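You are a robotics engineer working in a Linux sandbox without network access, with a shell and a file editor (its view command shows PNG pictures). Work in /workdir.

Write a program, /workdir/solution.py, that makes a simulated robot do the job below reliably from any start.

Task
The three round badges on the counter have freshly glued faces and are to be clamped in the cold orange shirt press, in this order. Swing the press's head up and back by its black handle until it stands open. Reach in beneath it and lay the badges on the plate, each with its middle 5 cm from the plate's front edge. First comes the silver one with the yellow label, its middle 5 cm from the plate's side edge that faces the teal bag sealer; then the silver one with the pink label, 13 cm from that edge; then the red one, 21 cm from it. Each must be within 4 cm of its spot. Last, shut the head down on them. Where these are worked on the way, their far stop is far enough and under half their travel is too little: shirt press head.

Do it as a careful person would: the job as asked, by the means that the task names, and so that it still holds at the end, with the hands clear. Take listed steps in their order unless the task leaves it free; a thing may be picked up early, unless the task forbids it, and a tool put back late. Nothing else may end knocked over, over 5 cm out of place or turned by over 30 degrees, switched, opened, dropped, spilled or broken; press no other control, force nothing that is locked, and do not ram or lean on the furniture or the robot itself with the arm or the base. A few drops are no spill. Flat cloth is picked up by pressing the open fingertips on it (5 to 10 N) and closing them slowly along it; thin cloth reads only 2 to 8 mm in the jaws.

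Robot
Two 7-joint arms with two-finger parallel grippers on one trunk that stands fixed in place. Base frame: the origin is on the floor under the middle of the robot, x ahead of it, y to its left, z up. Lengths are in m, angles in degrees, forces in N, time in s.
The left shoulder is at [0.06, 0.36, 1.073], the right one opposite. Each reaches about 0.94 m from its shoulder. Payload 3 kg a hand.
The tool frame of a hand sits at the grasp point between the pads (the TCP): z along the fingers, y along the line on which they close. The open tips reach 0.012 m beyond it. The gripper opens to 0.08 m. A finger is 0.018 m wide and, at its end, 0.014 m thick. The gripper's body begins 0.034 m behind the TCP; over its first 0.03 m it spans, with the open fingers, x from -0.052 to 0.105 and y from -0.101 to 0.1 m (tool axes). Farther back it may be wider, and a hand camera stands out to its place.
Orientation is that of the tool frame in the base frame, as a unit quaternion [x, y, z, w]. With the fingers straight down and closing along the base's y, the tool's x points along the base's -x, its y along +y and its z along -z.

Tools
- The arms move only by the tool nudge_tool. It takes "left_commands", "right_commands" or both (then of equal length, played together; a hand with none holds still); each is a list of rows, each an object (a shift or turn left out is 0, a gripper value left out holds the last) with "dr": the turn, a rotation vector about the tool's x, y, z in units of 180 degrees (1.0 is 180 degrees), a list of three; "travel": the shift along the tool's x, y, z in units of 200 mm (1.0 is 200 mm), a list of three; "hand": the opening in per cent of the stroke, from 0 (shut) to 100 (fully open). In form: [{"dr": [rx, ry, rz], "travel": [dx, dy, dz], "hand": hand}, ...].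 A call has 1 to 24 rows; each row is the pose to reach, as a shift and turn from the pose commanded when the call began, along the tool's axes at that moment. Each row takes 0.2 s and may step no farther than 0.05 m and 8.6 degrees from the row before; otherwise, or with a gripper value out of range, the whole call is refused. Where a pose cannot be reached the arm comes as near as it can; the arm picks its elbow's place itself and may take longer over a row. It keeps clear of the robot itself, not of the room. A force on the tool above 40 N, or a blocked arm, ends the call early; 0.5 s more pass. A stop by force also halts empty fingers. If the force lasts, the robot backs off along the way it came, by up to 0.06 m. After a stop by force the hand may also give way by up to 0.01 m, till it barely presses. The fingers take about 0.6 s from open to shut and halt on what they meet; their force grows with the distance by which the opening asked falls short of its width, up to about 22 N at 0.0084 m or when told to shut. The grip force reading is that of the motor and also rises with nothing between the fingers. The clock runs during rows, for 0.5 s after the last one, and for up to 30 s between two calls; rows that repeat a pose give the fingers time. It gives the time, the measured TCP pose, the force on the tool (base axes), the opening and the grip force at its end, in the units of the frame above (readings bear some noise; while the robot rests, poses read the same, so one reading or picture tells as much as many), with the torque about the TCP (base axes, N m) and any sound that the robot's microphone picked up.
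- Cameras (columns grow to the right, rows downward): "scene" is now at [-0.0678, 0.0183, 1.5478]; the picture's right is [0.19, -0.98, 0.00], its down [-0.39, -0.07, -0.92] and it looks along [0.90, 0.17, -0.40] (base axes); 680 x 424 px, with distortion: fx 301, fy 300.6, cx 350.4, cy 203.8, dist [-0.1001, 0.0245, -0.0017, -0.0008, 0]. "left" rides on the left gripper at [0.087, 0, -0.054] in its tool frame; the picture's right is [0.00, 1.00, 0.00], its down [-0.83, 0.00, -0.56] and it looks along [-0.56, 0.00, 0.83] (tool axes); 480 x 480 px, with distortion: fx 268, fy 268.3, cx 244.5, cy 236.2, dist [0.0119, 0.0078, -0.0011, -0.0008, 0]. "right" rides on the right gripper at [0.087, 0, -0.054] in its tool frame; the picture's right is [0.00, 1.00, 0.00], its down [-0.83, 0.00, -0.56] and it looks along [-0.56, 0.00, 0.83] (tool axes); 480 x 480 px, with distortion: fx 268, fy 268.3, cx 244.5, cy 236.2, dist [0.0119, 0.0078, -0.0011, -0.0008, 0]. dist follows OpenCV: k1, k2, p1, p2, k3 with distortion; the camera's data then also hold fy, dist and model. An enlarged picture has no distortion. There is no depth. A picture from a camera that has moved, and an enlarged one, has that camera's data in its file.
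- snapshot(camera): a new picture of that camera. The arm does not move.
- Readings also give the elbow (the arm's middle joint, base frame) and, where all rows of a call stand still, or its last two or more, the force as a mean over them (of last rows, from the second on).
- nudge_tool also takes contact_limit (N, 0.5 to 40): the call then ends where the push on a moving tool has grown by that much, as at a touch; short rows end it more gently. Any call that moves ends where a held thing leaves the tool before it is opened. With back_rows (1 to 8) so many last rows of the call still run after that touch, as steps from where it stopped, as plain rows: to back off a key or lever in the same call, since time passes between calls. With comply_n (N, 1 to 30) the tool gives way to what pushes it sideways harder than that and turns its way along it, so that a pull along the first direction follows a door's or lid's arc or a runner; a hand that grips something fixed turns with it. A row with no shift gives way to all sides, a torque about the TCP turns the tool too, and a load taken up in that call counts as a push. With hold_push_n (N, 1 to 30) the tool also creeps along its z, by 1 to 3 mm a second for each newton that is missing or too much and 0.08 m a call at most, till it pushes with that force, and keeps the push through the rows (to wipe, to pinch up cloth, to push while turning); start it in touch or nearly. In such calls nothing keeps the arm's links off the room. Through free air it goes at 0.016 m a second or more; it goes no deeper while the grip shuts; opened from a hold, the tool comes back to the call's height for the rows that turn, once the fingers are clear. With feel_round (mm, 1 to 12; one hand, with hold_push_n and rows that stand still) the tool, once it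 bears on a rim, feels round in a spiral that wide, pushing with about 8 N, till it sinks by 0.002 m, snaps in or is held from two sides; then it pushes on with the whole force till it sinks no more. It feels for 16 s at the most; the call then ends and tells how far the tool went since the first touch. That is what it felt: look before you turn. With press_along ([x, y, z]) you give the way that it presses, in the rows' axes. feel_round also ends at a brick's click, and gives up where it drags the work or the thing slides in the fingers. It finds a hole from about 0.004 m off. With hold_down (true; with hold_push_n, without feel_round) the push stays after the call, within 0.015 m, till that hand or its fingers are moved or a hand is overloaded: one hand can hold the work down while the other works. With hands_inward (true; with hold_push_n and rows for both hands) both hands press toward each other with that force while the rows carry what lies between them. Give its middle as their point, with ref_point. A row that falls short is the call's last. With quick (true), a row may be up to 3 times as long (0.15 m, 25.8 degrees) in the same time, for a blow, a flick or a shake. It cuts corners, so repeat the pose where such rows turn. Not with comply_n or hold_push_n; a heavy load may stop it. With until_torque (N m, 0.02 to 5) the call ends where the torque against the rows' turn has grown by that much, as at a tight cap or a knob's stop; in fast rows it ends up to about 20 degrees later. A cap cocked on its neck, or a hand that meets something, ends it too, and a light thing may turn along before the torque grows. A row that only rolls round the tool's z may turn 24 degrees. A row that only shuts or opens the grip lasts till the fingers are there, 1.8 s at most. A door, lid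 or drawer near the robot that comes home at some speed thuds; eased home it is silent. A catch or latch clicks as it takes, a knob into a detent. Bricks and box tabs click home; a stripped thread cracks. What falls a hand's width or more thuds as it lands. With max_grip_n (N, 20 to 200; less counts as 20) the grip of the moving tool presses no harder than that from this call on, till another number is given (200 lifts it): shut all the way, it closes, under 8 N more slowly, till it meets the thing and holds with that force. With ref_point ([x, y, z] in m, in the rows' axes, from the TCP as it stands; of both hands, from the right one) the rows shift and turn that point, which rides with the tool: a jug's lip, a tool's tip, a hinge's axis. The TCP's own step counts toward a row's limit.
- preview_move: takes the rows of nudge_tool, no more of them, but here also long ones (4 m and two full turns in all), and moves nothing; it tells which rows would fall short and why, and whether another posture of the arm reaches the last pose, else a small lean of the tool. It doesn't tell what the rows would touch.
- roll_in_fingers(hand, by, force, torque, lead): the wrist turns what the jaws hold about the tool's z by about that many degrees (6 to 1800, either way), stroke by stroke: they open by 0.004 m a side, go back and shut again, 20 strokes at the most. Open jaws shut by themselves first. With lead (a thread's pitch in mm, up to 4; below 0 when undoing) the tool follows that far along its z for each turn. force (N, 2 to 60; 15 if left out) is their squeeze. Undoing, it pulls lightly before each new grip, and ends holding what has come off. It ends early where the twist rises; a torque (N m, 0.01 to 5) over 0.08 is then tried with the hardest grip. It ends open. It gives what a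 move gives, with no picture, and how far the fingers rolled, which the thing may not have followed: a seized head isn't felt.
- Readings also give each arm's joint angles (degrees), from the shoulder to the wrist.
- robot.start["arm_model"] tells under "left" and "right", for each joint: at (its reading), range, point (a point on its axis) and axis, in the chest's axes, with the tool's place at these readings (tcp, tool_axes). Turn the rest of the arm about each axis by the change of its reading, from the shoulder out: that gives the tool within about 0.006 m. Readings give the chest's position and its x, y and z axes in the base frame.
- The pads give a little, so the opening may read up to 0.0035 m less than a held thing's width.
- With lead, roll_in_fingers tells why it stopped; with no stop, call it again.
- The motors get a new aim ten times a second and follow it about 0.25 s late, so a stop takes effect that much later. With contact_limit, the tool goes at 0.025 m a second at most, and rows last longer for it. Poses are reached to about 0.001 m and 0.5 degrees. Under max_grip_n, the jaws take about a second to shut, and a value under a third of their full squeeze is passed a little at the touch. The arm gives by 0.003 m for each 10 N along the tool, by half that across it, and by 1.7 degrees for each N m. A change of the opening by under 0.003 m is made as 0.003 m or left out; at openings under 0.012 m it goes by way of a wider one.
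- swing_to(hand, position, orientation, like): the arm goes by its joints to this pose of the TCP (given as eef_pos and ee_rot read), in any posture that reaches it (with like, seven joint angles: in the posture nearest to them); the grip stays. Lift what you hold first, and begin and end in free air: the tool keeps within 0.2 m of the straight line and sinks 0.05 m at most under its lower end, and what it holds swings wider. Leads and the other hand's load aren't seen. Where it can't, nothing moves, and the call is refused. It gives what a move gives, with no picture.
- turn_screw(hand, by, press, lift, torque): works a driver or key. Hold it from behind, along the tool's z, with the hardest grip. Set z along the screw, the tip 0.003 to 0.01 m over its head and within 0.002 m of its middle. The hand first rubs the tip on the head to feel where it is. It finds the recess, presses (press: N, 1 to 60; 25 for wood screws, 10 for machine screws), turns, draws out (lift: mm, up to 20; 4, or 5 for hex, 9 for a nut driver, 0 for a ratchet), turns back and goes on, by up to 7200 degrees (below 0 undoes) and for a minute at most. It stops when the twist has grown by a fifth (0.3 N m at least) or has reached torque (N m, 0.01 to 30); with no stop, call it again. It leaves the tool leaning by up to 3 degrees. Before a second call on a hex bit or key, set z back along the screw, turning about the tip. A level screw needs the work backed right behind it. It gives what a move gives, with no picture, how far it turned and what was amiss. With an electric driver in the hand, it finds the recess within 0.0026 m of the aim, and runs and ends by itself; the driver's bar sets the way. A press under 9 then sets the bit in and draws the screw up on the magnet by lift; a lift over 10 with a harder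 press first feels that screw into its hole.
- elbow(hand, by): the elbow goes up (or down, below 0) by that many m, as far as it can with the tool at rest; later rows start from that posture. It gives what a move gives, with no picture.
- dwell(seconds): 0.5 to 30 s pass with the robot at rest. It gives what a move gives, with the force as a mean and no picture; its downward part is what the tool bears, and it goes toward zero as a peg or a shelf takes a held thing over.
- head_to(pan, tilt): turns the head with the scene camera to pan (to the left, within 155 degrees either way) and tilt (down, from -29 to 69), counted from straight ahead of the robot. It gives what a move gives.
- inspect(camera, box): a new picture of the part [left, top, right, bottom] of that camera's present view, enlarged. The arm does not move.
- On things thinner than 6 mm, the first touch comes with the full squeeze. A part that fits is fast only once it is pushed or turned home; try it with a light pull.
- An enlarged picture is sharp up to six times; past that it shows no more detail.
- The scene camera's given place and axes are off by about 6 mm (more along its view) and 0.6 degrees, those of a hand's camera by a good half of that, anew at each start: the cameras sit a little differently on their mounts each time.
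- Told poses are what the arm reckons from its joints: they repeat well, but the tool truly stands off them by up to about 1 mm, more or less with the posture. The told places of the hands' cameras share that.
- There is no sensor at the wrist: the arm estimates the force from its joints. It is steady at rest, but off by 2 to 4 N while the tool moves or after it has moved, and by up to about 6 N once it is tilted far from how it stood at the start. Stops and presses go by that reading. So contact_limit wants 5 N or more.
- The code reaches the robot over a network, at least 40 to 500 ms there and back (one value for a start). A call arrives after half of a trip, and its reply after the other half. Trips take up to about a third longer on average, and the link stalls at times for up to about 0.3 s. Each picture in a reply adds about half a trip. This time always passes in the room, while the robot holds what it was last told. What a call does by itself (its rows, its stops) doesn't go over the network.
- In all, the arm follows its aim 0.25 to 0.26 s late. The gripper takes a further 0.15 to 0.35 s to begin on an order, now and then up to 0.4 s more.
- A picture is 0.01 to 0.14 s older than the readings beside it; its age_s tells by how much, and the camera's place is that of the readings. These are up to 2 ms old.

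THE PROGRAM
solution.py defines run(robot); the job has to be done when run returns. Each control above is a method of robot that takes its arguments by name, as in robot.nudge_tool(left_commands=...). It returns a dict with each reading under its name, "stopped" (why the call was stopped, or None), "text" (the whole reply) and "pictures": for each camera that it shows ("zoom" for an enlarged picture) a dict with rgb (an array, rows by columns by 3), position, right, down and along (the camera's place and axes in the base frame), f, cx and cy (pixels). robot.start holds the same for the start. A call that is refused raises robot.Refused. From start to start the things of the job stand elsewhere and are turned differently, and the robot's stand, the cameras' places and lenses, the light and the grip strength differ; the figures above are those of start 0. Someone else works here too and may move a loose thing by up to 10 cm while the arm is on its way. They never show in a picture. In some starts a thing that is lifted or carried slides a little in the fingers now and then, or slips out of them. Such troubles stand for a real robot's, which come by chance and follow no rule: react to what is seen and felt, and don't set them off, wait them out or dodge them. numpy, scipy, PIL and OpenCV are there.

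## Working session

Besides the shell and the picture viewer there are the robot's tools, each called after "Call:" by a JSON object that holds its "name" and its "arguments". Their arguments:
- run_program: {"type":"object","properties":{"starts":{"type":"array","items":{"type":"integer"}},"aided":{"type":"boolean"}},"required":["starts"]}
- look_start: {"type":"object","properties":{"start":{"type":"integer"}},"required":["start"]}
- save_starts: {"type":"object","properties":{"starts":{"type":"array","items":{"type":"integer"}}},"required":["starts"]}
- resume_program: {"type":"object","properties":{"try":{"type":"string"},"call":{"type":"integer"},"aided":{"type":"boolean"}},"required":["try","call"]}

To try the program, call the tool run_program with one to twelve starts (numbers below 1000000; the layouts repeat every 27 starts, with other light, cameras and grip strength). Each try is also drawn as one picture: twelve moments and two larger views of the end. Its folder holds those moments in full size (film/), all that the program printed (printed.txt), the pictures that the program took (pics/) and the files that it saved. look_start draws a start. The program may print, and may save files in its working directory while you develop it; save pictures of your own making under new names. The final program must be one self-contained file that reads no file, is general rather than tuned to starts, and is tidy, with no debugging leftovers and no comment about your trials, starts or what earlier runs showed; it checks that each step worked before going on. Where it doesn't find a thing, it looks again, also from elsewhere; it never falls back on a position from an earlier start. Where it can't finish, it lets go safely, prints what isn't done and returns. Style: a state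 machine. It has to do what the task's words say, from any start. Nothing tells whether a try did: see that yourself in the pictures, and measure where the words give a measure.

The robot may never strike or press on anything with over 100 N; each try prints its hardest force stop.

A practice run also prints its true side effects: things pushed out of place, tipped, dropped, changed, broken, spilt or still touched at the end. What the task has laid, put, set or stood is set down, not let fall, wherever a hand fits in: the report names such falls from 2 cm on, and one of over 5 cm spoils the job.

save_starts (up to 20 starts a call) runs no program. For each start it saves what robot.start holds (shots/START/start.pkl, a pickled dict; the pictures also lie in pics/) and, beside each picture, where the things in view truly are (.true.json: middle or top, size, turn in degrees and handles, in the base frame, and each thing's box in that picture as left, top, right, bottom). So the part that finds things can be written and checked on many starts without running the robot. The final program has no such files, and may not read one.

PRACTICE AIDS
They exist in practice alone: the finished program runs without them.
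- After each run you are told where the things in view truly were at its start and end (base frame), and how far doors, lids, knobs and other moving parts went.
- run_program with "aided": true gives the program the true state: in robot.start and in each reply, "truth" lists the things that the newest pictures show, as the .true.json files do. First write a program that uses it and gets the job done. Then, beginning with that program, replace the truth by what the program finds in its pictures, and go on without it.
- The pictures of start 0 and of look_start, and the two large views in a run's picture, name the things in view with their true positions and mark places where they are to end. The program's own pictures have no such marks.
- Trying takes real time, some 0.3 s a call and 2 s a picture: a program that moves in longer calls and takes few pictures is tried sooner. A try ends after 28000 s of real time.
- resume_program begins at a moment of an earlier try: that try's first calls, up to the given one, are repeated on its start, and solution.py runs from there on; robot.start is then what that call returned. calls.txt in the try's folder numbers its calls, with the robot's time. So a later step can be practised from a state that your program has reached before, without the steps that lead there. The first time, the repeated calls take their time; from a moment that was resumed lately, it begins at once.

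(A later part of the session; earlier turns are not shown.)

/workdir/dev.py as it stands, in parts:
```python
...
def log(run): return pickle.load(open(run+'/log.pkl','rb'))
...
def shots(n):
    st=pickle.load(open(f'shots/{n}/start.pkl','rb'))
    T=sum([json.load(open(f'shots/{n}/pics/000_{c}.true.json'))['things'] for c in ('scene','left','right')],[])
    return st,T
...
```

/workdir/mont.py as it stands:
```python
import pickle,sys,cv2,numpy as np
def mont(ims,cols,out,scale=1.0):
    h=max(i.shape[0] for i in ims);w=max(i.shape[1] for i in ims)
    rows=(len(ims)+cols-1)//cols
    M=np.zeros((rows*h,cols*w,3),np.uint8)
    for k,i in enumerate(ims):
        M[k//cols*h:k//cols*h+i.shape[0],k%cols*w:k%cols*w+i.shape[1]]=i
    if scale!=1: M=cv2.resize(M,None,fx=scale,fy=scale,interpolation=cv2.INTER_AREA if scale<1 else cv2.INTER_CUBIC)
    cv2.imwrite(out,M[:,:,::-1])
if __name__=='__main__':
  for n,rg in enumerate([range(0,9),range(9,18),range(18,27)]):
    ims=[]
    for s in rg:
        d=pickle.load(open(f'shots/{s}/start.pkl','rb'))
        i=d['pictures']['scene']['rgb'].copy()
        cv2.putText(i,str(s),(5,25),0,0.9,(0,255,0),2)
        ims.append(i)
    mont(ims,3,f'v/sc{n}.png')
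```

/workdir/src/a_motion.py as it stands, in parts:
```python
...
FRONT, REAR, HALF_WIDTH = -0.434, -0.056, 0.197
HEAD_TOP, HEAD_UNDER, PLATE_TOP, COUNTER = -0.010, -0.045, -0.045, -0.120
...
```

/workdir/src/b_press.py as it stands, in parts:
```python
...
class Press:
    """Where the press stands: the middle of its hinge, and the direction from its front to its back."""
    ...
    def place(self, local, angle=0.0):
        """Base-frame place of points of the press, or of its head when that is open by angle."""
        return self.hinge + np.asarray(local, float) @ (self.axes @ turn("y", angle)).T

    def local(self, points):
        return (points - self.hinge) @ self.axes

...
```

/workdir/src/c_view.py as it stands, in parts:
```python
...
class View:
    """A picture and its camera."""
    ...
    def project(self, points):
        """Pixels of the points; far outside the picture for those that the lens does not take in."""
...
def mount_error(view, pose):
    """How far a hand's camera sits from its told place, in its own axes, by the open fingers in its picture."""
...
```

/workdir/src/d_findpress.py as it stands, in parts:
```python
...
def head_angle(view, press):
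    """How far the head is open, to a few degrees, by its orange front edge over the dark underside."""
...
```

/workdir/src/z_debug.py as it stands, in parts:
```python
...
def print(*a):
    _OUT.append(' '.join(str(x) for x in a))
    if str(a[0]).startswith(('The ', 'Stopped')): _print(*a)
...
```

```bash
cd /workdir && cat src/b_press.py src/c_view.py
```

```text
# The press and its handle

class Press:
    """Where the press stands: the middle of its hinge, and the direction from its front to its back."""

    def __init__(self, hinge, yaw):
        self.hinge, self.yaw = np.array(hinge, float), float(yaw)
        self.axes = turn("z", self.yaw)
        self.counter, self.plate = self.hinge[2] + COUNTER, self.hinge[2] + PLATE_TOP

    def place(self, local, angle=0.0):
        """Base-frame place of points of the press, or of its head when that is open by angle."""
        return self.hinge + np.asarray(local, float) @ (self.axes @ turn("y", angle)).T

    def local(self, points):
        return (points - self.hinge) @ self.axes

    def angle_at(self, bar):
        """How far the head is open when its handle's bar is at this place."""
        along, _, rise = self.local(bar)
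        return float(np.degrees(np.arctan2(rise, -along) - np.arctan2(BAR[2], -BAR[0])))

    def over_plate(self, point):
        along, across, _ = self.local(point)
        return PLATE[0] < along < PLATE[1] and abs(across) < PLATE[2]

    def beneath(self, point):
        """The place on the plate, or else on the counter, straight under the point."""
        return at_height(point, self.plate if self.over_plate(point) else self.counter)

    def gate(self, point):
        """The place at travelling height from which a hand goes down to the point."""
        along, across, rise = self.local(point)
        return self.place([min(along, LANE) if abs(across) < ASIDE else along, across, max(rise, TRAVEL_HEIGHT)])

    def corners(self, start, goal):
        """The places that lead from one gate to another round the front of the open head."""
        ends = self.local(np.array([start, goal]))
        if ends[:, 1].min() >= ASIDE or ends[:, 1].max() <= -ASIDE:
            return []
        return [self.place([LANE, np.sign(across) * ASIDE, rise])
                for along, across, rise in ends if along > LANE and abs(across) >= ASIDE]

    def gap(self, points, frame):
        """The least room between the hand, at any of these places, and the open press or the counter."""
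        balls = self.local(np.array(points)[:, None] + HAND[:, :3] @ frame.T)
        gaps = np.minimum(box_distance(balls, BASE_BOX), box_distance(balls @ turn("y", FAR_STOP), HEAD_BOX))
        return float(np.min(np.minimum(gaps, balls[..., 2] - COUNTER) - HAND[:, 3]))


class Hook:
    """One way for a hand to bear on the handle's bar while the head swings.

    pitch is a table of the head's angles and the fingers' angles to the head's normal, roll turns the
    jaws from along the bar, along is the TCP's place along the bar, and bar is the bar's place above
    the TCP and beyond it. The hand comes and goes lower by slack, with its jaws at the given opening.
    """

    def __init__(self, arm, press, pitch, roll, along, bar, slack, opening=OPEN):
        self.arm, self.press, self.pitch, self.slack, self.opening = arm, press, pitch, slack, opening
        self.roll, self.along = turn("z", -roll * arm.mirror), along * arm.mirror
        self.bar = np.array([bar[0], 0.0, bar[1]])
        self.yaw, self.lean = (90.0, 0.0) if abs(roll) > 45.0 else (179.0, -20.0)

    def pose(self, angle, below=0.0, out=0.0):
        frame = hanging(self.press.yaw + 180.0, angle - np.interp(angle, *self.pitch))
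        bar = self.press.place(BAR + [0.0, self.along, 0.0], angle)
        return bar - frame @ (self.bar + [below, 0.0, out]), frame @ self.roll

    @property
    def angle(self):
        """How far the head is open, by the hand's place."""
        point, frame = self.arm.pose
        return self.press.angle_at(point + frame @ self.roll.T @ self.bar)

    def arc(self, start, end, pace):
        count = int(max(1, np.ceil(abs(end - start) / pace)))
        return [self.pose(angle) for angle in np.linspace(start, end, count + 1)[1:]]

    def stand_off(self, angle):
        """A hanging pose in free air before and above the bar: place, yaw and lean."""
        offset = self.press.axes @ [-0.1 - 0.12 * sin(angle), 0.0, 0.14 * cos(angle)]
        return self.press.place(BAR, angle) + offset, self.press.yaw + self.yaw * self.arm.mirror, self.lean

    def come(self, angle, out=0.0):
        """Bring the hand to the bar. Returns whether it got there unhindered."""
        return not (self.arm.hang(*self.stand_off(angle), grip=self.opening)
                    or self.arm.move([self.pose(angle, self.slack, 0.075)])
                    or self.arm.move([self.pose(angle, self.slack, out)], step=0.015))

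    def feel_palm(self, angle):
        """Go on till the palm meets the bar, and count the bar's place from that touch."""
        if self.arm.move([self.pose(angle, self.slack, -0.02)], step=0.002, contact_limit=7.0):
            point, frame = self.pose(angle, self.slack)
            self.bar[2] += np.clip((point - self.arm.pose[0]) @ frame[:, 2] + 0.009, -0.01, 0.01)
        self.arm.move([self.pose(angle, self.slack, -0.004)])
        self.arm.move([self.pose(angle, -0.001, -0.004)], step=0.005)

    def raise_head(self, pace):
        """Lift in strokes, each as far as the arm's force allows, and creep up to the far stop."""
        stalls = 0
        for _ in range(90):
            before = self.angle
            if before < FAR_STOP - 11.0:
                arc = self.arc(before, FAR_STOP - 5.0, np.interp(before, [0.0, 30.0], pace))
            elif before < FAR_STOP - 4.0:
                arc = self.arc(before, FAR_STOP - 0.5, 1.0)
            else:
                arc = self.arc(before, min(before + 4.5, FAR_STOP + 3.5), 0.2)
            stopped = self.arm.move(arc, step=0.049)
            stalls = stalls + 1 if self.angle < before + 0.1 else 0
            if (stopped and self.angle > FAR_STOP - 0.7) or stalls > (0 if before > FAR_STOP - 5.0 else 3):
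                return

    def lower_head(self):
        """Swing the head down, and ease it home till it bears on the badges."""
        for _ in range(30):
            if self.angle > 5.0:
                self.arm.move(self.arc(self.angle, 4.0, 1.7))
        for limit in (12.0, 25.0, 40.0):
            self.arm.move(self.arc(self.angle, -2.5, 0.3), contact_limit=limit)
            if self.angle < 1.3:
                return

    def leave(self):
        """Take the hand off the bar, into free air."""
        angle = float(np.clip(self.angle, 0.0, FAR_STOP))
        point, yaw, lean = self.stand_off(angle)
        self.arm.set_grip(self.opening)
        self.arm.move([self.pose(angle, self.slack)], step=0.01)
        self.arm.move([self.pose(angle, self.slack, 0.08)])
        self.arm.move([(point, hanging(yaw, lean))])


# Pictures

class View:
    """A picture and its camera."""

    def __init__(self, picture):
        self.rgb = np.ascontiguousarray(picture["rgb"])
        self.position = np.array(picture["position"], float)
        self.axes = np.array([picture["right"], picture["down"], picture["along"]], float)
        self.focal = np.array([picture["f"], picture.get("fy", picture["f"])], float)
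        self.centre = np.array([picture["cx"], picture["cy"]], float)
        self.lens = np.array(picture.get("dist", np.zeros(5)), float)
        self.size = np.array(self.rgb.shape[1::-1], float)

    def project(self, points):
        """Pixels of the points; far outside the picture for those that the lens does not take in."""
        seen = (np.asarray(points, float) - self.position) @ self.axes.T
        depth = np.maximum(seen[..., 2], 1e-6)
        x, y = seen[..., 0] / depth, seen[..., 1] / depth
        outside = x * x + y * y > 3.5
        x, y = np.where(outside, 0.0, x), np.where(outside, 0.0, y)
        k1, k2, p1, p2, k3 = self.lens
        r2 = x * x + y * y
        gain = 1.0 + r2 * (k1 + r2 * (k2 + r2 * k3))
        bent = np.stack([x * gain + 2 * p1 * x * y + p2 * (r2 + 2 * x * x),
                         y * gain + 2 * p2 * x * y + p1 * (r2 + 2 * y * y)], -1)
        return np.where(outside[..., None], -1e4, bent * self.focal + self.centre)

    def holds(self, pixels, margin=1.0):
        return np.all((pixels >= margin) & (pixels <= self.size - 1.0 - margin), axis=-1)

    def sample(self, image, points):
        """The image's values where the points show, and whether each is in the picture."""
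        pixels = self.project(points)
        return pick(image, pixels), self.holds(pixels)

    @cached_property
    def colours(self):
        return cv2.GaussianBlur(self.rgb.astype(np.float32), (0, 0), 0.8)

    @cached_property
    def orange(self):
        """High on the press's paint, low on black, grey and yellow."""
        colours = self.colours
        return colours[..., 0] - colours[..., 1]

    @cached_property
    def tones(self):
        """Log brightness, log red to green and log blue to green: shade changes little but the first."""
        red, green, blue = np.moveaxis(np.log(self.colours + 6.0), -1, 0)
        return np.dstack([(red + green) / 2.0, red - green, blue - green])

    @cached_property
    def robot(self):
        """Where the robot's white shell hides the room."""
        colours = self.colours
        white = (colours.min(-1) > 0.6 * colours.max(-1)) & (colours.min(-1) > 85.0)
        white = cv2.morphologyEx(white.astype(np.uint8), cv2.MORPH_OPEN, np.ones((5, 5), np.uint8))
        return cv2.dilate(white, np.ones((5, 5), np.uint8)).astype(np.float32)


def pick(image, pixels):
    """The image's values at a table of pixels."""
    pixels = pixels.astype(np.float32)
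    return cv2.remap(image, pixels[..., 0], pixels[..., 1], cv2.INTER_LINEAR, borderMode=cv2.BORDER_REPLICATE)


def finger_edges():
    """Points on the outlines of the open fingers' white backs, and the way to the white at each."""
    points, ways = [], []
    for start, end, way in (((0.0493, 0.0095), (0.0493, -0.0015), (1.0, 0.0)),
                            ((0.0544, 0.0095), (0.0544, -0.0015), (-1.0, 0.0)),
                            ((0.0508, 0.0112), (0.0529, 0.0112), (0.0, -1.0)),
                            ((0.0565, -0.0066), (0.0627, -0.015), (-0.8, -0.6))):
        for side in (-1.0, 1.0):
            points += [[FINGER_HALF_WIDTH, side * y, z] for y, z in np.linspace(start, end, 5)]
            ways += [[0.0, side * way[0], way[1]]] * 5
    return np.array(points), np.array(ways)


def mount_error(view, pose):
    """How far a hand's camera sits from its told place, in its own axes, by the open fingers in its picture."""
    points, ways = finger_edges()
    points, ways = pose[0] + points @ pose[1].T, ways @ pose[1].T
    white = np.log(view.colours[..., 2] + 10.0)
    error = np.zeros(3)
    for cell, count, span in ((0.0015, 12, 0.002), (0.0004, 6, 0.0006)):
        steps = np.arange(-count, count + 1) * cell
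        errors = error + np.stack(np.meshgrid(steps, steps, steps), -1).reshape(-1, 3)
        inner, outer = (view.sample(white, points + way - errors[:, None])[0] for way in (span * ways, -span * ways))
        score = np.tanh(inner - outer).mean(1)
        error = errors[score.argmax()]
    return view.axes @ error if score.max() > 0.4 else np.zeros(3)
```

```bash
cd /workdir && cat src/d_findpress.py src/e_findbadge.py
```

```text
# Finding the press and the sealer

HEAD_MIDDLE = np.array([(FRONT + REAR) / 2, 0.0, HEAD_TOP])


def head_pattern(yaw, cell):
    """The shut head from above (1 where it is orange), and the part of that pattern that counts."""
    points = grid(np.zeros(3), 0.35, cell) @ turn("z", yaw) + HEAD_MIDDLE
    u, v = points[..., 0], np.abs(points[..., 1])
    paint = (u > FRONT) & (u < REAR) & (v < HALF_WIDTH)
    paint &= ~((u > HINGE_ARM[0]) & (v < HINGE_ARM[1]))
    paint &= ~((u > LABEL[0]) & (u < LABEL[1]) & (v < LABEL[2]))
    counts = (u > FRONT - 0.04) & (u < REAR + 0.05) & (v < HALF_WIDTH + 0.05)
    return paint.astype(np.float32), counts.astype(np.float32)


def match_head(view, centre, reach, cell, yaws, heights):
    """The best match of the shut head's pattern to the picture: its score and the press."""
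    layers = np.dstack([view.orange / 100.0, view.robot])
    patterns = [head_pattern(yaw, cell) for yaw in yaws]
    half = patterns[0][0].shape[0] // 2
    best = (-1.0, None)
    for height in heights:
        points = grid([centre[0], centre[1], height], reach + 0.35, cell)
        values, inside = view.sample(layers, points)
        seen = (inside & (values[..., 1] < 0.5)).astype(np.float32)
        orange = values[..., 0] * seen
        for yaw, (paint, counts) in zip(yaws, patterns):
            area, painted, total, squares, agreed = (
                cv2.matchTemplate(a, b, cv2.TM_CCORR) for a, b in
                ((seen, counts), (seen, paint), (orange, counts), (orange * orange, counts), (orange, paint)))
            area = np.maximum(area, 1.0)
            spread = np.maximum(squares - total ** 2 / area, 0.02 * area)
            spread *= np.maximum(painted - painted ** 2 / area, 0.1 * area)
            score = (agreed - total * painted / area) / np.sqrt(spread) * (area / counts.sum()) ** 0.3
            row, column = np.unravel_index(np.argmax(score), score.shape)
            if score[row, column] > best[0]:
                middle = points[row + half, column + half]
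                best = (float(score[row, column]), Press(middle - turn("z", yaw) @ HEAD_MIDDLE, yaw))
    return best


def find_press(view, near=None):
    """The shut press as roughly as its pattern tells, anywhere in reach or near a guess, or None."""
    if near is None:
        score, press = match_head(view, [0.3, 0.0], 1.0, 0.02, np.arange(-120, 121, 10), np.arange(0.84, 1.15, 0.05))
    else:
        middle = near.place(HEAD_MIDDLE)
        score, press = match_head(view, middle, 0.2, 0.01, near.yaw + np.arange(-30, 31, 6),
                                  middle[2] + np.arange(-0.09, 0.1, 0.03))
    middle = press.place(HEAD_MIDDLE)
    score, press = match_head(view, middle, 0.05, 0.005, press.yaw + np.arange(-6, 7, 2),
                              middle[2] + np.arange(-0.03, 0.035, 0.01))
    return press if score > 0.5 else None


def press_outlines(eye):
    """Points on the outlines of the shut head, as seen from the eye, and the way to the paint at each."""
    points, ways = [], []

    def edge(start, end, way, count):
        points.extend(np.linspace(start, end, count))
        ways.extend([way] * count)

    def tube(start, end, count):
        for point in np.linspace(start, end, count):
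            across = np.cross(np.subtract(end, start), point - eye)
            for way in np.outer([1.0, -1.0], across / np.linalg.norm(across)):
                points.append(point + BAR_RADIUS * way)
                ways.append(way)

    tube(BAR + [0.0, -0.05, 0.0], BAR + [0.0, 0.05, 0.0], 12)
    edge([LABEL[0], -0.05, HEAD_TOP], [LABEL[0], 0.05, HEAD_TOP], [-1, 0, 0], 10)
    edge([LABEL[1], -0.05, HEAD_TOP], [LABEL[1], 0.05, HEAD_TOP], [1, 0, 0], 10)
    edge([HINGE_ARM[0], -0.07, HEAD_TOP], [HINGE_ARM[0], 0.07, HEAD_TOP], [-1, 0, 0], 8)
    edge([FRONT - 0.003, -0.16, HEAD_TOP], [FRONT - 0.003, 0.16, HEAD_TOP], [1, 0, 0], 16)
    for side in (-1.0, 1.0):
        tube([BAR[0], side * POST, 0.0], [BAR[0], side * POST, 0.015], 3)
        edge([LABEL[0] + 0.006, side * LABEL[2], HEAD_TOP], [LABEL[1] - 0.006, side * LABEL[2], HEAD_TOP],
             [0, side, 0], 6)
        edge([-0.41, side * HALF_WIDTH, HEAD_TOP], [-0.2, side * HALF_WIDTH, HEAD_TOP], [0, -side, 0], 12)
    return np.array(points), np.array(ways, float)


def fit_press(view, press):
    """Fit the head's outlines to a near picture. Returns the press, or None if they do not fit."""
    orange = view.orange
    points, ways = press_outlines(press.local(view.position))
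    values = np.r_[press.hinge, press.yaw]
    for span in (14, 8, 4, 3):
        press = Press(values[:3], values[3])
        pixels = view.project(press.place(points))
        lengthwise = np.cross(ways, points - press.local(view.position))
        lengthwise = np.where(np.abs(ways[:, 2:]) < 1e-9, np.cross(ways, UP), lengthwise)
        tangents = view.project(press.place(points + 1e-3 * lengthwise)) - pixels
        normals = tangents[:, ::-1] * [1.0, -1.0]
        normals *= np.sign(np.sum(normals * (view.project(press.place(points + 1e-3 * ways)) - pixels), 1))[:, None]
        normals /= np.maximum(np.linalg.norm(normals, axis=1, keepdims=True), 1e-9)
        offsets = np.arange(-span, span + 0.1, 0.25)
        line = pixels[:, None] + offsets[:, None] * normals[:, None]
        rise = pick(orange, line + normals[:, None]) - pick(orange, line - normals[:, None])
        found = line[np.arange(len(line)), rise.argmax(1)]
        good = (rise.max(1) > 8.0) & view.holds(pixels, span)
        if good.sum() < len(points) / 2:
            return None

        def misses(trial):
            shown = view.project(Press(trial[:3], trial[3]).place(points[good]))
            return np.sum((shown - found[good]) * normals[good], 1)

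        values = least_squares(misses, values, loss="cauchy", f_scale=span / 4.0,
                               x_scale=[0.001, 0.001, 0.001, 0.2]).x
    fitting = np.sum(np.abs(misses(values)) < 1.5) / len(points)
    return Press(values[:3], values[3]) if fitting > 0.6 else None


def head_angle(view, press):
    """How far the head is open, to a few degrees, by its orange front edge over the dark underside."""
    angles = np.arange(-2.0, FAR_STOP + 4.0, 0.25)
    paint, shade = (np.array([press.place(np.linspace([FRONT, -0.17, rise], [FRONT, 0.17, rise], 35), angle)
                              for angle in angles]) for rise in (HEAD_TOP - 0.004, HEAD_UNDER - 0.002))
    contrast = view.sample(view.orange, paint)[0] - view.sample(view.orange, shade)[0]
    return float(angles[contrast.mean(1).argmax()])


def sealer_side(view, press):
    """1 or -1 as the largest teal thing on the counter stands to the left or right of the press, or None."""
    local = grid([0.0, 0.0, COUNTER + 0.04], 1.0, 0.01)
    tones, inside = view.sample(view.tones, press.place(local))
    teal = (tones[..., 1] < -0.35) & (tones[..., 2] > -0.3) & inside & (np.abs(local[..., 0] + 0.15) < 0.35)
    _, patches = cv2.connectedComponents(teal.astype(np.uint8))
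    cells = np.bincount(patches[teal], minlength=1)
    return float(np.sign(local[patches == cells.argmax(), 1].mean())) if cells.max() > 200 else None


# Finding the badges

def find_discs(view, centre, reach):
    """Round outlines of a badge's size on the level surface round the centre: clearness and place."""
    points = grid(centre + RIM_HEIGHT * UP, reach + 0.04, 0.001)
    tones, inside = view.sample(view.tones, points)
    tones = cv2.GaussianBlur(tones * np.float32([0.6, 1.0, 1.0]), (0, 0), 1.0)
    along_x, along_y = np.gradient(tones, axis=(0, 1))
    xx, yy, xy = (np.sum(a * b, -1) for a, b in ((along_x, along_x), (along_y, along_y), (along_x, along_y)))
    weight = (inside / (xx + yy + 0.03 ** 2)).astype(np.float32)
    offsets = grid(np.zeros(3), BADGE_RADIUS + 0.005, 0.001)
    ring = np.exp(-0.5 * ((apart(offsets, 0.0) - BADGE_RADIUS) / 0.001) ** 2)
    ring /= ring.sum()
    double = 2.0 * np.arctan2(offsets[..., 1], offsets[..., 0])
    score = cv2.filter2D((xx - yy) * weight, -1, ring * np.cos(double))
    score += cv2.filter2D(2.0 * xy * weight, -1, ring * np.sin(double))
    score[:35], score[-35:], score[:, :35], score[:, -35:] = 0.0, 0.0, 0.0, 0.0
    peaks = np.argwhere((score > 0.4) & (score == cv2.dilate(score, np.ones((41, 41), np.uint8))))
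    return [(float(score[row, column]), points[row, column] - RIM_HEIGHT * UP) for row, column in peaks]


def disc_tones(view, place):
    """The tones of a disc's rim, and how those of the brighter half of its middle differ from them."""
    ways = direction(np.arange(0.0, 360.0, 10.0))
    rim, face = (view.sample(view.tones, place + height * UP + np.multiply.outer(radii, ways))[0].reshape(-1, 3)
                 for height, radii in ((0.004, [0.021, 0.023, 0.025]), (FACE_HEIGHT, [0.003, 0.006, 0.009, 0.011])))
    rim = np.median(rim, 0)
    return rim, np.median(face[face[:, 0] >= np.median(face[:, 0])], 0) - rim


def name_disc(view, place):
    """Which badge a disc is, by the colours of its rim and its label, or None."""
    (_, rim_red, _), (_, redder, bluer) = disc_tones(view, place)
    if rim_red > 0.95 and redder < -0.3:
        return "red"
    if rim_red < 0.65 and bluer < -0.6:
        return "yellow"
    if rim_red < 0.55 and redder > 0.13 and bluer > 0.05:
        return "pink"
    return None


def find_badges(view, press, centre, reach, known):
    """The places of the badges that show round the centre, on the counter or the plate, by their names.

    A clear disc whose colours are lost in the shade counts as the badge known to lie just there.
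    """
    discs = [(score, place) for level in (press.counter, press.plate)
             for score, place in find_discs(view, at_height(centre, level), reach)
             if press.over_plate(place) == (level == press.plate)]
    found = {}
    for score, place in sorted(discs, key=lambda disc: -disc[0]):
        there = [name for name in known if score > 0.5 and np.linalg.norm(known[name] - place) < 0.015]
        name = name_disc(view, place) or next(iter(there), None)
        if name:
            found.setdefault(name, place)
    return found


class Room:
    """How much bare surface there is round a badge's place, by the other badges and by a picture of it."""

    REACH, CELL = 0.16, 0.002

    def __init__(self, place, others, view=None):
        points = grid(place, self.REACH, self.CELL)
        taken = np.zeros(points.shape[:2], np.uint8)
        if view is not None:
            tones, inside = view.sample(view.tones, points)
            warmth = tones[..., 1] - tones[..., 2]
            around = inside & (np.abs(apart(points, place) - 0.075) < 0.04)
            taken[around & (warmth < 0.45 * np.percentile(warmth[around], 60))] = 1
            taken = cv2.morphologyEx(taken, cv2.MORPH_OPEN, np.ones((3, 3), np.uint8))
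        for other in others:
            taken[np.linalg.norm(points - other, axis=-1) < BADGE_RADIUS] = 1
        self.corner = points[0, 0]
        self.distances = np.minimum(cv2.distanceTransform(1 - taken, cv2.DIST_L2, 5) * self.CELL, self.REACH)

    def at(self, points):
        """The distance of each point from the nearest thing."""
        return pick(self.distances, (np.atleast_2d(points) - self.corner)[None, :, 1::-1] / self.CELL)[0]
```

```bash
cd /workdir && cat src/f_plan.py src/g_job.py; cat src/z_debug.py
```

```text
# Choosing how to take a badge

Plan = namedtuple("Plan", "arm lean pick_yaw lay_yaw")


def best_yaw(arm, press, place, lean, room, shunned=()):
    """The cost and the yaw of the roomiest way for the hand to stand over a badge's place with this lean."""
    low = place + touch_height(lean) * UP
    high = low + LIFT * UP
    options = [(np.inf, None)]
    for twist in np.arange(TWIST_RANGE[0], TWIST_RANGE[1] + 1.0, 5.0):
        yaw = arm.heading(place) + twist * arm.mirror
        frame = hanging(yaw, lean)
        stretches = arm.stretch(low, frame), arm.stretch(high, frame)
        if min(stretches) < ARM_SPAN[0] or max(stretches) > ARM_SPAN[1]:
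            continue
        gap = press.gap([low, high, press.gate(low)], frame)
        if gap < 0.006:
            continue
        fingers = room.at(place + np.outer([FINGER_OUT, -FINGER_OUT], frame[:, 1])).min()
        body = room.at(place + np.outer([0.09, -0.09], frame[:, 1])).min()
        flaws = [(0.04 - fingers) / 0.008, (0.02 - body) / 0.02, (0.025 - gap) / 0.008, abs(twist) / 90.0,
                 abs(lean) / 14.0, (max(stretches) - ARM_SPAN[1] + 0.025) / 0.02]
        flaws += [(35.0 - abs(wrap(2.0 * (yaw - other))) / 2.0) / 8.0 for other in shunned]
        options.append((float(np.sum(np.maximum(flaws, 0.0) ** 2)), yaw))
    return min(options, key=lambda option: option[0])


def plan_move(arms, press, place, room, spot, spot_room, shunned):
    """The best arm and grasp for taking a badge from its place to its spot, or None.

    The lean is the same at both ends, so that the badge stays level. The first arm is preferred.
    """
    options = [(np.inf, None)]
    for rank, arm in enumerate(arms):
        for lean in np.arange(-40.0, 25.0, 4.0):
            pick_cost, pick_yaw = best_yaw(arm, press, place, lean, room, shunned)
            if pick_yaw is not None:
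                lay_cost, lay_yaw = best_yaw(arm, press, spot, lean, spot_room)
                options.append((pick_cost + lay_cost + 2.0 * rank, Plan(arm, lean, pick_yaw, lay_yaw)))
    return min(options, key=lambda option: option[0])[1]


def way_out(place, room):
    """The slide that frees a badge from a thing that may overhang it, or None if it lies free."""
    if room.at(place)[0] > BADGE_RADIUS + 0.012:
        return None
    slides = 0.025 * direction(np.arange(0.0, 360.0, 15.0))
    return slides[room.at(place + slides).argmax()]


# The job

class Job:
    """The state machine: each state does one step, checks it, and returns the state that follows."""

    TRIES = {"find_press": 2, "measure_press": 4, "open_press": 3, "shut_press": 5}
    BADGE_TRIES = 25

    def __init__(self, robot):
        self.link = Link(robot)
        self.arms = [Arm(self.link, side) for side in SHOULDERS]    # the one at work comes first
        self.tries = Counter()
        self.press = None
        self.side = None        # the side of the press that faces the sealer
        self.angle = 0.0        # how far the head is open
        self.places = {}        # where each badge was last seen
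        self.laid = []          # the badges that lie on their spots, in their order
        self.plan = self.room = None
        self.misses = []        # place and yaw of each grasp that failed
        self.trail = []         # the way that the held badge has come
        self.opened = self.shut = False

    def run(self):
        state = self.find_press
        while state:
            self.tries[state.__name__] += 1
            if self.tries[state.__name__] > self.TRIES.get(state.__name__, self.BADGE_TRIES):
                raise GiveUp(f"the step '{state.__name__}' keeps failing")
            state = state()

    @property
    def arm(self):
        return self.arms[0]

    @property
    def badge(self):
        """The badge whose turn it is."""
        return list(BADGES)[len(self.laid)]

    def spot(self, name):
        return self.press.place([PLATE[0] + FROM_FRONT, self.side * (PLATE[2] - BADGES[name]), PLATE_TOP])

    def others(self):
        return [place for name, place in self.places.items() if name != self.badge]

    def handle(self):
        """The arm that works the handle, and whether the press stands close before its shoulder."""
        bar = self.press.place(BAR)
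        arm = min(self.arms, key=lambda arm: apart(bar, arm.shoulder))
        return arm, apart(bar, arm.shoulder) < 0.5

    # Moving about the open press

    def travel(self, gate, yaw, lean=0.0):
        """Take the empty hand up to travelling height, and round the open head to a gate."""
        arm = self.arm
        start = self.press.gate(arm.aim[0])
        if np.linalg.norm(start - arm.aim[0]) > 0.02:
            arm.hang(start, arm.yaw, arm.lean, step=0.03)
        for corner in self.press.corners(start, gate):
            arm.hang(corner, arm.heading(corner), grip=OPEN)
        return arm.hang(gate, yaw, lean, grip=OPEN)

    def park(self):
        if np.linalg.norm(self.arm.aim[0] - self.arm.rest) > 0.02:
            self.travel(self.arm.rest, 0.0)
            self.arm.park()

    def use(self, arm):
        if arm is not self.arm:
            self.park()
            self.arms.reverse()

    def look(self, view, centre, reach):
        seen = find_badges(view, self.press, centre, reach, self.places)
        self.places.update(seen)
        return seen

    def look_from_above(self, place):
        """Hover over a place. Returns the hand's picture and the badges that it shows."""
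        yaw, lean = self.arm.heading(place), 0.0
        if self.press.over_plate(place) and abs(wrap(self.press.yaw - yaw)) < 90.0:
            yaw = self.press.yaw
        elif apart(place, self.arm.shoulder) > 0.78:
            lean = 12.0
        self.travel(self.press.gate(place - 0.02 * direction(yaw)), yaw, lean)
        view = self.arm.snapshot()
        return view, self.look(view, place, 0.2)

    def look_from_afar(self, centre, reach):
        return self.look(self.link.watch(grid(centre, reach, reach)), centre, reach)

    def leave_handle(self, hook):
        """Let go of the handle, see whether the head stands where the hand left it, and park."""
        felt = hook.angle
        hook.leave()
        self.arm.hang(self.press.place([-0.52, 0.0, 0.4]), self.press.yaw, 15.0, grip=OPEN)
        seen = head_angle(self.arm.snapshot(), self.press)
        self.angle = float(np.clip(felt if abs(seen - felt) < 4.0 else seen, 0.0, FAR_STOP))
        self.arm.park()

    def set_down(self):
        """Lower the held badge onto the surface beneath. Returns whether nothing was in its way."""
        height = self.press.beneath(self.arm.aim[0])[2] + touch_height(self.arm.lean) + 0.001
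        return self.arm.feel_down(height) < 0.005

    def let_go(self):
        self.arm.set_grip(OPEN)
        self.arm.shift(LIFT * UP, step=0.015)
        self.trail = []

    # States

    def find_press(self):
        self.press = find_press(self.link.scene) if self.tries["find_press"] == 1 else None
        for arm in self.arms:
            arm.park()
        for pan in (0.0, -50.0, 50.0, -100.0, 100.0):
            self.press = self.press or find_press(self.link.turn_head(pan, 32.0))
        if self.press is None:
            raise GiveUp("the shirt press is nowhere to be seen")
        self.arms.sort(key=lambda arm: apart(self.press.place(BAR), arm.shoulder))
        return self.measure_press

    def measure_press(self):
        """Fit the press's outlines from just above its handle."""
        for offset in ([-0.01, 0.0, 0.16], [-0.04, 0.03, 0.19], [0.0, -0.03, 0.21]):
            self.arm.hang(self.press.place(BAR + offset), self.press.yaw)
            view = self.arm.snapshot()
            rough = find_press(view, self.press) or self.press
            fitted = fit_press(view, rough)
            moved = np.linalg.norm((fitted or rough).place(BAR) - self.press.place(BAR))
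            self.press = fitted or rough
            if fitted and moved < 0.04:
                return self.open_press if self.side else self.find_sealer
        return self.find_press

    def find_sealer(self):
        self.side = sealer_side(self.link.scene, self.press)
        for across in (0.6, -0.6):
            if self.side is None:
                self.arm.park()
                view = self.link.watch(grid(self.press.place([-0.15, across, COUNTER]), 0.4, 0.4))
                self.side = sealer_side(view, self.press)
        if self.side is None:
            raise GiveUp("the bag sealer is nowhere to be seen")
        return self.open_press

    def open_press(self):
        """Hook the bar from below: by a rolled fingertip from afar, in the crook of a finger from close by."""
        arm, close = self.handle()
        if close:
            hook = Hook(arm, self.press, ([0, 20, 55], [22, 50, 67]), -90.0, 0.0, (-0.041, -0.0165), 0.021)
            if hook.come(self.angle, 0.01):
                hook.feel_palm(self.angle)
                hook.raise_head((1.5, 2.5))
        else:
            hook = Hook(arm, self.press, ([0, 42, 55], [66, 68, 87]), 19.0, -0.078, (0.006, 0.0), 0.011)
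            if hook.come(self.angle, -0.003):
                hook.raise_head((3.0, 3.0))
        self.leave_handle(hook)
        if self.angle > FAR_STOP - 4.0:
            self.opened = True
            return self.next_badge
        if self.angle < 6.0:
            self.angle = 0.0
            return self.measure_press
        return self.open_press

    def next_badge(self):
        if len(self.laid) == len(BADGES):
            return self.shut_press
        return self.examine_badge if self.badge in self.places else self.search_badge

    def search_badge(self):
        """Look over the counter and the plate with the scene camera, then with a hand."""
        self.park()
        for across in (0.5, 0.0, 0.95, -0.5):
            if self.badge in self.look_from_afar(self.press.place([-0.3, across * self.side, COUNTER]), 0.3):
                return self.examine_badge
        for across in (0.1, 0.35, 0.6, 0.85, -0.1, -0.35):
            place = self.press.beneath(self.press.place([-0.33, across * self.side, 0.0]))
            self.use(min(self.arms, key=lambda arm: apart(place, arm.shoulder)))
            if self.badge in self.look_from_above(place)[1]:
                return self.examine_badge
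        raise GiveUp(f"the {self.badge} badge is nowhere to be seen")

    def choose_grasp(self, view=None):
        place, spot = self.press.beneath(self.places[self.badge]), self.spot(self.badge)
        self.room = Room(place, self.others(), None if self.press.over_plate(place) else view)
        shunned = [yaw for where, yaw in self.misses if apart(where, place) < 0.015]
        self.plan = plan_move(self.arms, self.press, place, self.room, spot, Room(spot, self.others()), shunned)

    def examine_badge(self):
        """See the badge from above, with what lies round it, and choose the grasp."""
        place = self.places[self.badge]
        self.choose_grasp()
        self.use(self.plan.arm if self.plan else min(self.arms, key=lambda arm: apart(place, arm.shoulder)))
        view, seen = self.look_from_above(place)
        if self.badge not in seen:
            del self.places[self.badge]
            return self.search_badge
        if apart(seen[self.badge], place) > 0.04:
            return self.examine_badge
        self.choose_grasp(view)
        if self.plan is None:
            raise GiveUp(f"no hand can get at the {self.badge} badge")
        return self.grasp_badge

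    def grasp_badge(self):
        """Look once more from close by, feel for the surface, and take the badge by its rim."""
        arm, lean, yaw, _ = self.plan
        place = self.press.beneath(self.places[self.badge])
        height = place[2] + touch_height(lean)
        self.use(arm)
        self.travel(self.press.gate(place), yaw, lean)
        if arm.hang(at_height(place, height + LIFT), yaw, lean, step=0.025):
            self.misses.append((place, yaw))
            return self.examine_badge
        seen = self.look(arm.snapshot(), place, 0.12).get(self.badge)
        if seen is None or apart(seen, place) > 0.015:
            return self.examine_badge
        arm.move([(at_height(seen, height + LIFT), hanging(yaw, lean))])
        high = arm.feel_down(height)
        arm.shift(0.001 * UP)
        if high < 0.008:
            arm.set_grip(SHUT)
        if not arm.holds_badge:
            self.misses.append((place, yaw))
            self.let_go()
            return self.examine_badge
        self.press = Press(self.press.hinge + high * UP, self.press.yaw)
        self.trail = [(arm.aim[0] + LIFT * UP, yaw)]
        slide = way_out(place, self.room)
        if slide is not None:
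            arm.move([(arm.aim[0] + 0.002 * UP + share * slide, arm.aim[1]) for share in (0.0, 1.0)], step=0.008)
        return self.carry_badge

    def carry_badge(self):
        """Keep the badge low: over the counter to the press's side, up, and in over the plate."""
        arm, lean, yaw, lay_yaw = self.plan
        start = self.press.beneath(arm.aim[0]) + (touch_height(lean) + LIFT) * UP
        goal = self.spot(self.badge) + (touch_height(lean) + LIFT) * UP
        legs = [(start, yaw)]
        if not self.press.over_plate(start):
            along, across, rise = self.press.local(start)
            stage = self.press.place([min(along, LANE), np.clip(across, -ASIDE, ASIDE), rise])
            if abs(across) > ASIDE:
                yaw = arm.heading(stage) + arm.twist(goal, lay_yaw)
            legs += [(stage, yaw), (at_height(stage, goal[2]), yaw)]
        self.trail = []
        for point, yaw in legs + [(goal, lay_yaw)]:
            stopped = arm.hang(point, yaw, lean, step=0.03)
            if not arm.holds_badge:
                return self.lose_badge
            if stopped:
                return self.put_back
            self.trail.append((point, yaw))
        return self.lay_badge

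    def lay_badge(self):
        free = self.set_down()
        if not self.arm.holds_badge:
            return self.lose_badge
        if not free:
            return self.put_back
        self.let_go()
        self.places[self.badge] = self.spot(self.badge)
        self.laid.append(self.badge)
        return self.check_plate

    def put_back(self):
        """Something is in the way: take the badge back to where it lay, and see to the plate."""
        for point, yaw in reversed(self.trail):
            if self.arm.holds_badge:
                self.arm.hang(point, yaw, self.plan.lean, step=0.03)
        if not self.arm.holds_badge:
            return self.lose_badge
        self.set_down()
        self.places[self.badge] = self.press.beneath(self.arm.aim[0])
        self.let_go()
        return self.check_plate

    def lose_badge(self):
        print(f"The {self.badge} badge slipped out of the fingers.")
        self.places[self.badge] = self.press.beneath(self.arm.aim[0])
        self.arm.shift(LIFT * UP)
        self.trail = []
        return self.examine_badge

    def check_plate(self):
        """From the first laid badge that is off its spot on, the badges are laid anew, in their order."""
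        seen = self.look_from_above(self.spot("pink"))[1]
        for index, name in enumerate(self.laid):
            if name not in seen:
                seen.update(self.look_from_above(self.spot(name))[1])
            if name not in seen or np.linalg.norm(seen[name] - self.spot(name)) > ON_SPOT:
                print(f"The {name} badge is off its spot.")
                del self.laid[index:]
                break
        return self.next_badge

    def badges_moved(self):
        """Whether the scene camera shows a badge out of line with the others."""
        seen = self.look_from_afar(self.spot("pink"), 0.22)
        offsets = np.array([np.zeros(3)] + [place - self.spot(name) for name, place in seen.items()])
        return np.linalg.norm(offsets - np.median(offsets, 0), axis=1)[1:].max(initial=0.0) > ON_SPOT

    def shut_press(self):
        """Bear on the bar from above with shut fingers, or from close by hold it between the pads."""
        arm, close = self.handle()
        self.park()
        self.use(arm)
        if close:
            hook = Hook(arm, self.press, ([0, 55], [5, 60]), -90.0, 0.0, (0.0, 0.0), 0.0)
        else:
            hook = Hook(arm, self.press, ([0, 40, 55], [45, 80, 100]), 0.0, -0.04, (-0.0195, 0.0), -0.011, SHUT)
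        if hook.come(self.angle):
            if self.tries["shut_press"] < 4 and self.angle > FAR_STOP - 4.0 and self.badges_moved():
                self.leave_handle(hook)
                self.use(self.plan.arm)
                return self.check_plate
            arm.set_grip(SHUT)
            hook.lower_head()
        self.leave_handle(hook)
        self.shut = self.angle < 2.0
        return None if self.shut else self.shut_press

    # The end

    def stand_clear(self):
        """Set down what the hand still holds, and take the hand away."""
        if self.arm.holds_badge:
            self.set_down()
            self.let_go()
        if self.press:
            self.park()

    def left_to_do(self):
        steps = [("open the press", self.opened)]
        steps += [(f"lay the {name} badge", name in self.laid) for name in BADGES]
        return [step for step, done in steps + [("shut the press", self.shut)] if not done]


def run(robot):
    job = Job(robot)
    try:
        job.run()
        print("The three badges are clamped in the press.")
    except (GiveUp, robot.Refused) as reason:
        print(f"Stopped: {reason}. Not done: {', '.join(job.left_to_do())}.")
        try:
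            job.stand_clear()
        except robot.Refused as refusal:
            print(f"The hand could not be taken away: {refusal}")


import pickle, time as _time
_run = run
_OUT = []
_print = print
def print(*a):
    _OUT.append(' '.join(str(x) for x in a))
    if str(a[0]).startswith(('The ', 'Stopped')): _print(*a)
_LOG = []
class _Spy:
    def __init__(self, robot):
        self._r = robot; self.start = robot.start; self.Refused = robot.Refused; self.last = robot.start
    def __getattr__(self, name):
        def f(**a):
            r = getattr(self._r, name)(**a)
            if name in ('snapshot', 'inspect'):
                p = list(r['pictures'].values())[0]
                _LOG.append(dict(tag=_STATE[0], cam=a['camera'] if name == 'snapshot' else 'zoom', pic=p, truth=r.get('truth'), press=_JOB[0].press and (_JOB[0].press.hinge, _JOB[0].press.yaw),
                                 readings={k: v for k, v in self.last.items() if k not in ('pictures', 'arm_model', 'truth')}))
            else:
                self.last = r
                st = r.get('stopped') or ''
                notes = [l[:170] for l in r['text'].split('\n') if 'hear' in l or 'short' in l]
                side = _JOB[0].arm.side
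                if notes or (st and 'asked' not in st and not (_STATE[0] == 'open_press' and 'passed' in st)):
                    print('    !', r['time'], name, st[:90], *notes, np.round(r[side + '_eef_pos'], 3), np.round(r[side + '_joint angles']).astype(int).tolist())
            return r
        return f
_STATE = ['']; _JOB = [None]
def _trace(cls, name, after):
    f = getattr(cls, name)
    def g(self, *a, **k):
        r = f(self, *a, **k); after(self, r, *a); return r
    g.__name__ = name; setattr(cls, name, g)
def _state(name):
    f = getattr(Job, name)
    def g(self):
        _JOB[0] = self; _STATE[0] = name
        if name in ('examine_badge', 'search_badge', 'measure_press', 'find_press', 'put_back', 'check_plate', 'shut_press', 'open_press'):
            print(self.link.readings['time'], name, self.badge if len(self.laid) < 3 else '', f'#{len(_LOG)}')
        r = f(self)
        if name in ('measure_press', 'find_press'): print('    press', self.press.hinge.round(4), round(self.press.yaw, 2), 'bar', self.press.place(BAR).round(4))
        if name in ('open_press', 'shut_press'): print('    angle', round(self.angle, 2))
        if name == 'examine_badge' and r.__name__ == 'grasp_badge':
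            p = self.plan; b = self.places[self.badge]
            print('    at', b.round(3), p.arm.side, 'lean', p.lean, 'twists', round(p.arm.twist(b, p.pick_yaw)), round(p.arm.twist(self.spot(self.badge), p.lay_yaw)), 'room', self.room.at(b + np.outer([FINGER_OUT, -FINGER_OUT], hanging(p.pick_yaw)[:, 1])).round(3), 'slide', way_out(b, self.room))
        if name == 'grasp_badge': print('    width', self.arm.reading('grip_width'), r.__name__)
        if name == 'check_plate': print('    off', {n: (1000 * (p - self.spot(n)))[:2].round().tolist() for n, p in self.places.items() if self.press.over_plate(p)})
        return r
    g.__name__ = name; setattr(Job, name, g)
for _n in 'find_press measure_press find_sealer open_press next_badge search_badge examine_badge grasp_badge carry_badge lay_badge put_back lose_badge check_plate shut_press'.split(): _state(_n)
_trace(Arm, 'feel_down', lambda s, r, *a: print('    touch', round(1000 * r, 1)))
_trace(Hook, 'raise_head', lambda s, r, *a: print('    raised', round(s.angle, 2), s.arm.link.readings['time'], s.bar.round(4)))
_trace(Hook, 'lower_head', lambda s, r, *a: print('    lowered', round(s.angle, 2), s.arm.reading('joint angles').round().tolist()))
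_trace(Job, 'badges_moved', lambda s, r, *a: print('    moved', r, {n: (1000 * (p - s.spot(n)))[:2].round().tolist() for n, p in s.places.items()}))
_head_angle = head_angle
def head_angle(view, press):
    r = _head_angle(view, press); print('    seen', r); return r
def run(robot):
    try: _run(_Spy(robot))
    finally:
        pickle.dump(_LOG, open('log.pkl', 'wb')); open('debug.txt', 'w').write('\n'.join(_OUT) + '\n')
```

```bash
cd /workdir && ls runs | tail -30; cat dev.py; cat showlog.py; cat summ2.py; cat t8.py; ls src
```

```text
010_start15
011_start15
012_start15
013_start15
013_start2
014_start0
014_start12
014_start2
015_start0
015_start12
015_start2
015_start7
016_start1
016_start13
016_start15
016_start18
016_start21
016_start22
016_start24
016_start26
016_start4
016_start8
017_start10
017_start11
017_start14
017_start26
017_start3
017_start5
017_start6
017_start9
import pickle,glob,json,sys,time
from mont import mont
for f in sorted(glob.glob('src/[a-y]_*.py')): exec(open(f).read())
np.set_printoptions(precision=4,suppress=True,linewidth=160)
def log(run): return pickle.load(open(run+'/log.pkl','rb'))
def truepress(T):
    hd=[t for t in T if t['name']=='shirt press head'][0]; return Press(hd['pivot'],bearing(hd['axis'])-90)
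def shots(n):
    st=pickle.load(open(f'shots/{n}/start.pkl','rb'))
    T=sum([json.load(open(f'shots/{n}/pics/000_{c}.true.json'))['things'] for c in ('scene','left','right')],[])
    return st,T
def rect(view,press,n,u0,u1,v0,v1,res,step=0.02):
    U,V=np.meshgrid(np.arange(u1,u0,-res),np.arange(v1,v0,-res),indexing='ij')
    uv=view.project(press.place(np.stack([U,V,U*0+n],-1))).astype(np.float32)
    im=cv2.remap(view.rgb,uv[...,0],uv[...,1],cv2.INTER_CUBIC); im=(255*(im/255.)**0.75).astype(np.uint8)
    for k in np.arange(np.ceil(u0/step),u1/step):
        y=int(round((u1-k*step)/res)); cv2.line(im,(0,y),(im.shape[1],y),(0,160,0),1); cv2.putText(im,str(int(round(k*step*1000))),(2,y-2),0,0.4,(255,255,255))
    for k in np.arange(np.ceil(v0/step),v1/step):
        x=int(round((v1-k*step)/res)); cv2.line(im,(x,0),(x,im.shape[0]),(0,160,0),1); cv2.putText(im,str(int(round(k*step*1000))),(x+2,12),0,0.4,(255,255,255))
    return im
import pickle,sys,cv2,numpy as np
from mont import mont
L=pickle.load(open(sys.argv[1]+'/log.pkl','rb'))
tags=sys.argv[2].split(',') if len(sys.argv)>2 else None
ims=[]
for i,l in enumerate(L):
    if tags and l['tag'] not in tags: continue
    im=l['pic']['rgb'].copy(); cv2.putText(im,f"{i} {l['tag']}",(5,20),0,0.7,(0,255,0),2); ims.append(im)
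mont(ims,int(sys.argv[3]) if len(sys.argv)>3 else 6,'v/a.png',float(sys.argv[4]) if len(sys.argv)>4 else 0.7)
from dev import *
import re
for r in sorted(sum([glob.glob(f'runs/{a}*') for a in sys.argv[1:]],[]),key=lambda r:(r[:8],int(r.split('start')[1]))):
    t=open(r+'/debug.txt').read(); L=log(r); P=truepress(L[0]['truth'])
    fit=[l for l in L if l['tag']=='open_press'][0]['press']; Q=Press(*fit)
    e=1000*(P.local(Q.place(BAR))-BAR)
    g=lambda p:re.findall(p,t)
    print(r[5:],'barerr',e.round(),'yaw',round(Q.yaw-P.yaw,1),'meas',len([l for l in L if l['tag']=='measure_press']),'raised',g(r'raised (\S+)'),'low',g(r'lowered (\S+)'),'seen',g(r'seen (\S+)'),'ex',t.count('examine_badge '),'srch',t.count('search_badge'),'touch',g(r'touch (\S+)'),'lean',[a[0]+b for a,b in g(r'(left|right) lean (\S+)\.0')],'w',g(r'width 0.0(\S+)'))
    for l in t.split('\n'):
        if l.startswith(('    !','The ','Stopped')) and 'clamped' not in l: print('     ',l[:260])
from dev import *
E=[];S=[]
for n in range(40):
    st,T=shots(n)
    for c in ('left','right'):
        v=View(st['pictures'][c]); p=np.array(st[c+'_eef_pos']); R=Rotation.from_quat(st[c+'_ee_rot']).as_matrix()
        t=time.time(); e=mount_error(v,(p,R)); t=time.time()-t
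        E.append(np.r_[e@v.axes@R,e]); S.append(1)
E=1000*np.array(E); print('time',t,'score',np.round(np.sort(S)[[0,1,2,5,40,-1]],2)); print('mean',E.mean(0).round(1),'sd',E.std(0).round(1),'max',np.abs(E).max(0).round(1))
errs=[]
for r in sorted(glob.glob('runs/01[56]*')):
    n=int(r.split('start')[1]); st,T=shots(n); L=log(r); P=truepress(T)
    v=View(st['pictures']['right']); e=mount_error(v,(np.array(st['right_eef_pos']),Rotation.from_quat(st['right_ee_rot']).as_matrix()))
    l=[l for l in L if l['tag']=='measure_press'][-1]; v=View(l['pic']); rd=l['readings']
    e2=mount_error(v,(np.array(rd['right_eef_pos']),Rotation.from_quat(rd['right_ee_rot']).as_matrix()))
    a=fit_press(v,P); v.position=v.position+e@v.axes; b=fit_press(v,P); v.position=v.position+(e2-e)@v.axes; c=fit_press(v,P)
    errs.append([1000*(P.local(q.place(BAR))-BAR) for q in (a,b,c)])
    print(n,(1000*e).round(1),(1000*e2).round(1),*[x.round(1) for x in errs[-1]])
print(np.mean(errs,0).round(1),np.std(errs,0).round(1))
a_motion.py
b_press.py
c_view.py
d_findpress.py
e_findbadge.py
f_plan.py
g_job.py
proto.py
z_debug.py
```

```bash
cd /workdir && cat > t9.py <<'E'
from dev import *
ims=[]
for r in sorted(glob.glob('runs/017*')):
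    n=int(r.split('start')[1]); st,T=shots(n); L=log(r)
    l=[l for l in L if l['tag']=='shut_press' and l['cam']!='zoom'][-1]; c=l['cam']
    v0=View(st['pictures'][c]); e=mount_error(v0,(np.array(st[c+'_eef_pos']),Rotation.from_quat(st[c+'_ee_rot']).as_matrix()))
    v=View(l['pic']); v.position=v.position+e@v.axes; P=Press(*l['press'])
    im=cv2.resize(v.rgb,None,fx=2,fy=2,interpolation=cv2.INTER_CUBIC)
    for rise,col in ((HEAD_TOP,(0,255,0)),(HEAD_UNDER,(0,255,255))):
        for p in v.project(P.place(np.linspace([FRONT,-0.19,rise],[FRONT,0.19,rise],8),0.7)): cv2.circle(im,tuple(int(x) for x in (p*2+0.5).round()),2,col,-1)
    print(n,c,P.local(v.position),head_angle(v,P))
    ims.append(im[100:700,100:860])
mont(ims[:4],2,'v/a.png',1.0)
E
python t9.py
```

```text
10 right [-0.6169 -0.006   0.427 ] 3.25
11 right [-0.613  -0.0036  0.4332] 3.5
14 right [-0.6176  0.0033  0.4301] 1.0
26 right [-0.618   0.0018  0.4254] 3.75
3 right [-0.6194  0.0016  0.4272] 3.5
5 right [-0.6134  0.0054  0.4213] 3.5
6 right [-0.6144  0.0036  0.4305] 3.25
9 right [-0.6146  0.0014  0.4305] 2.25
```

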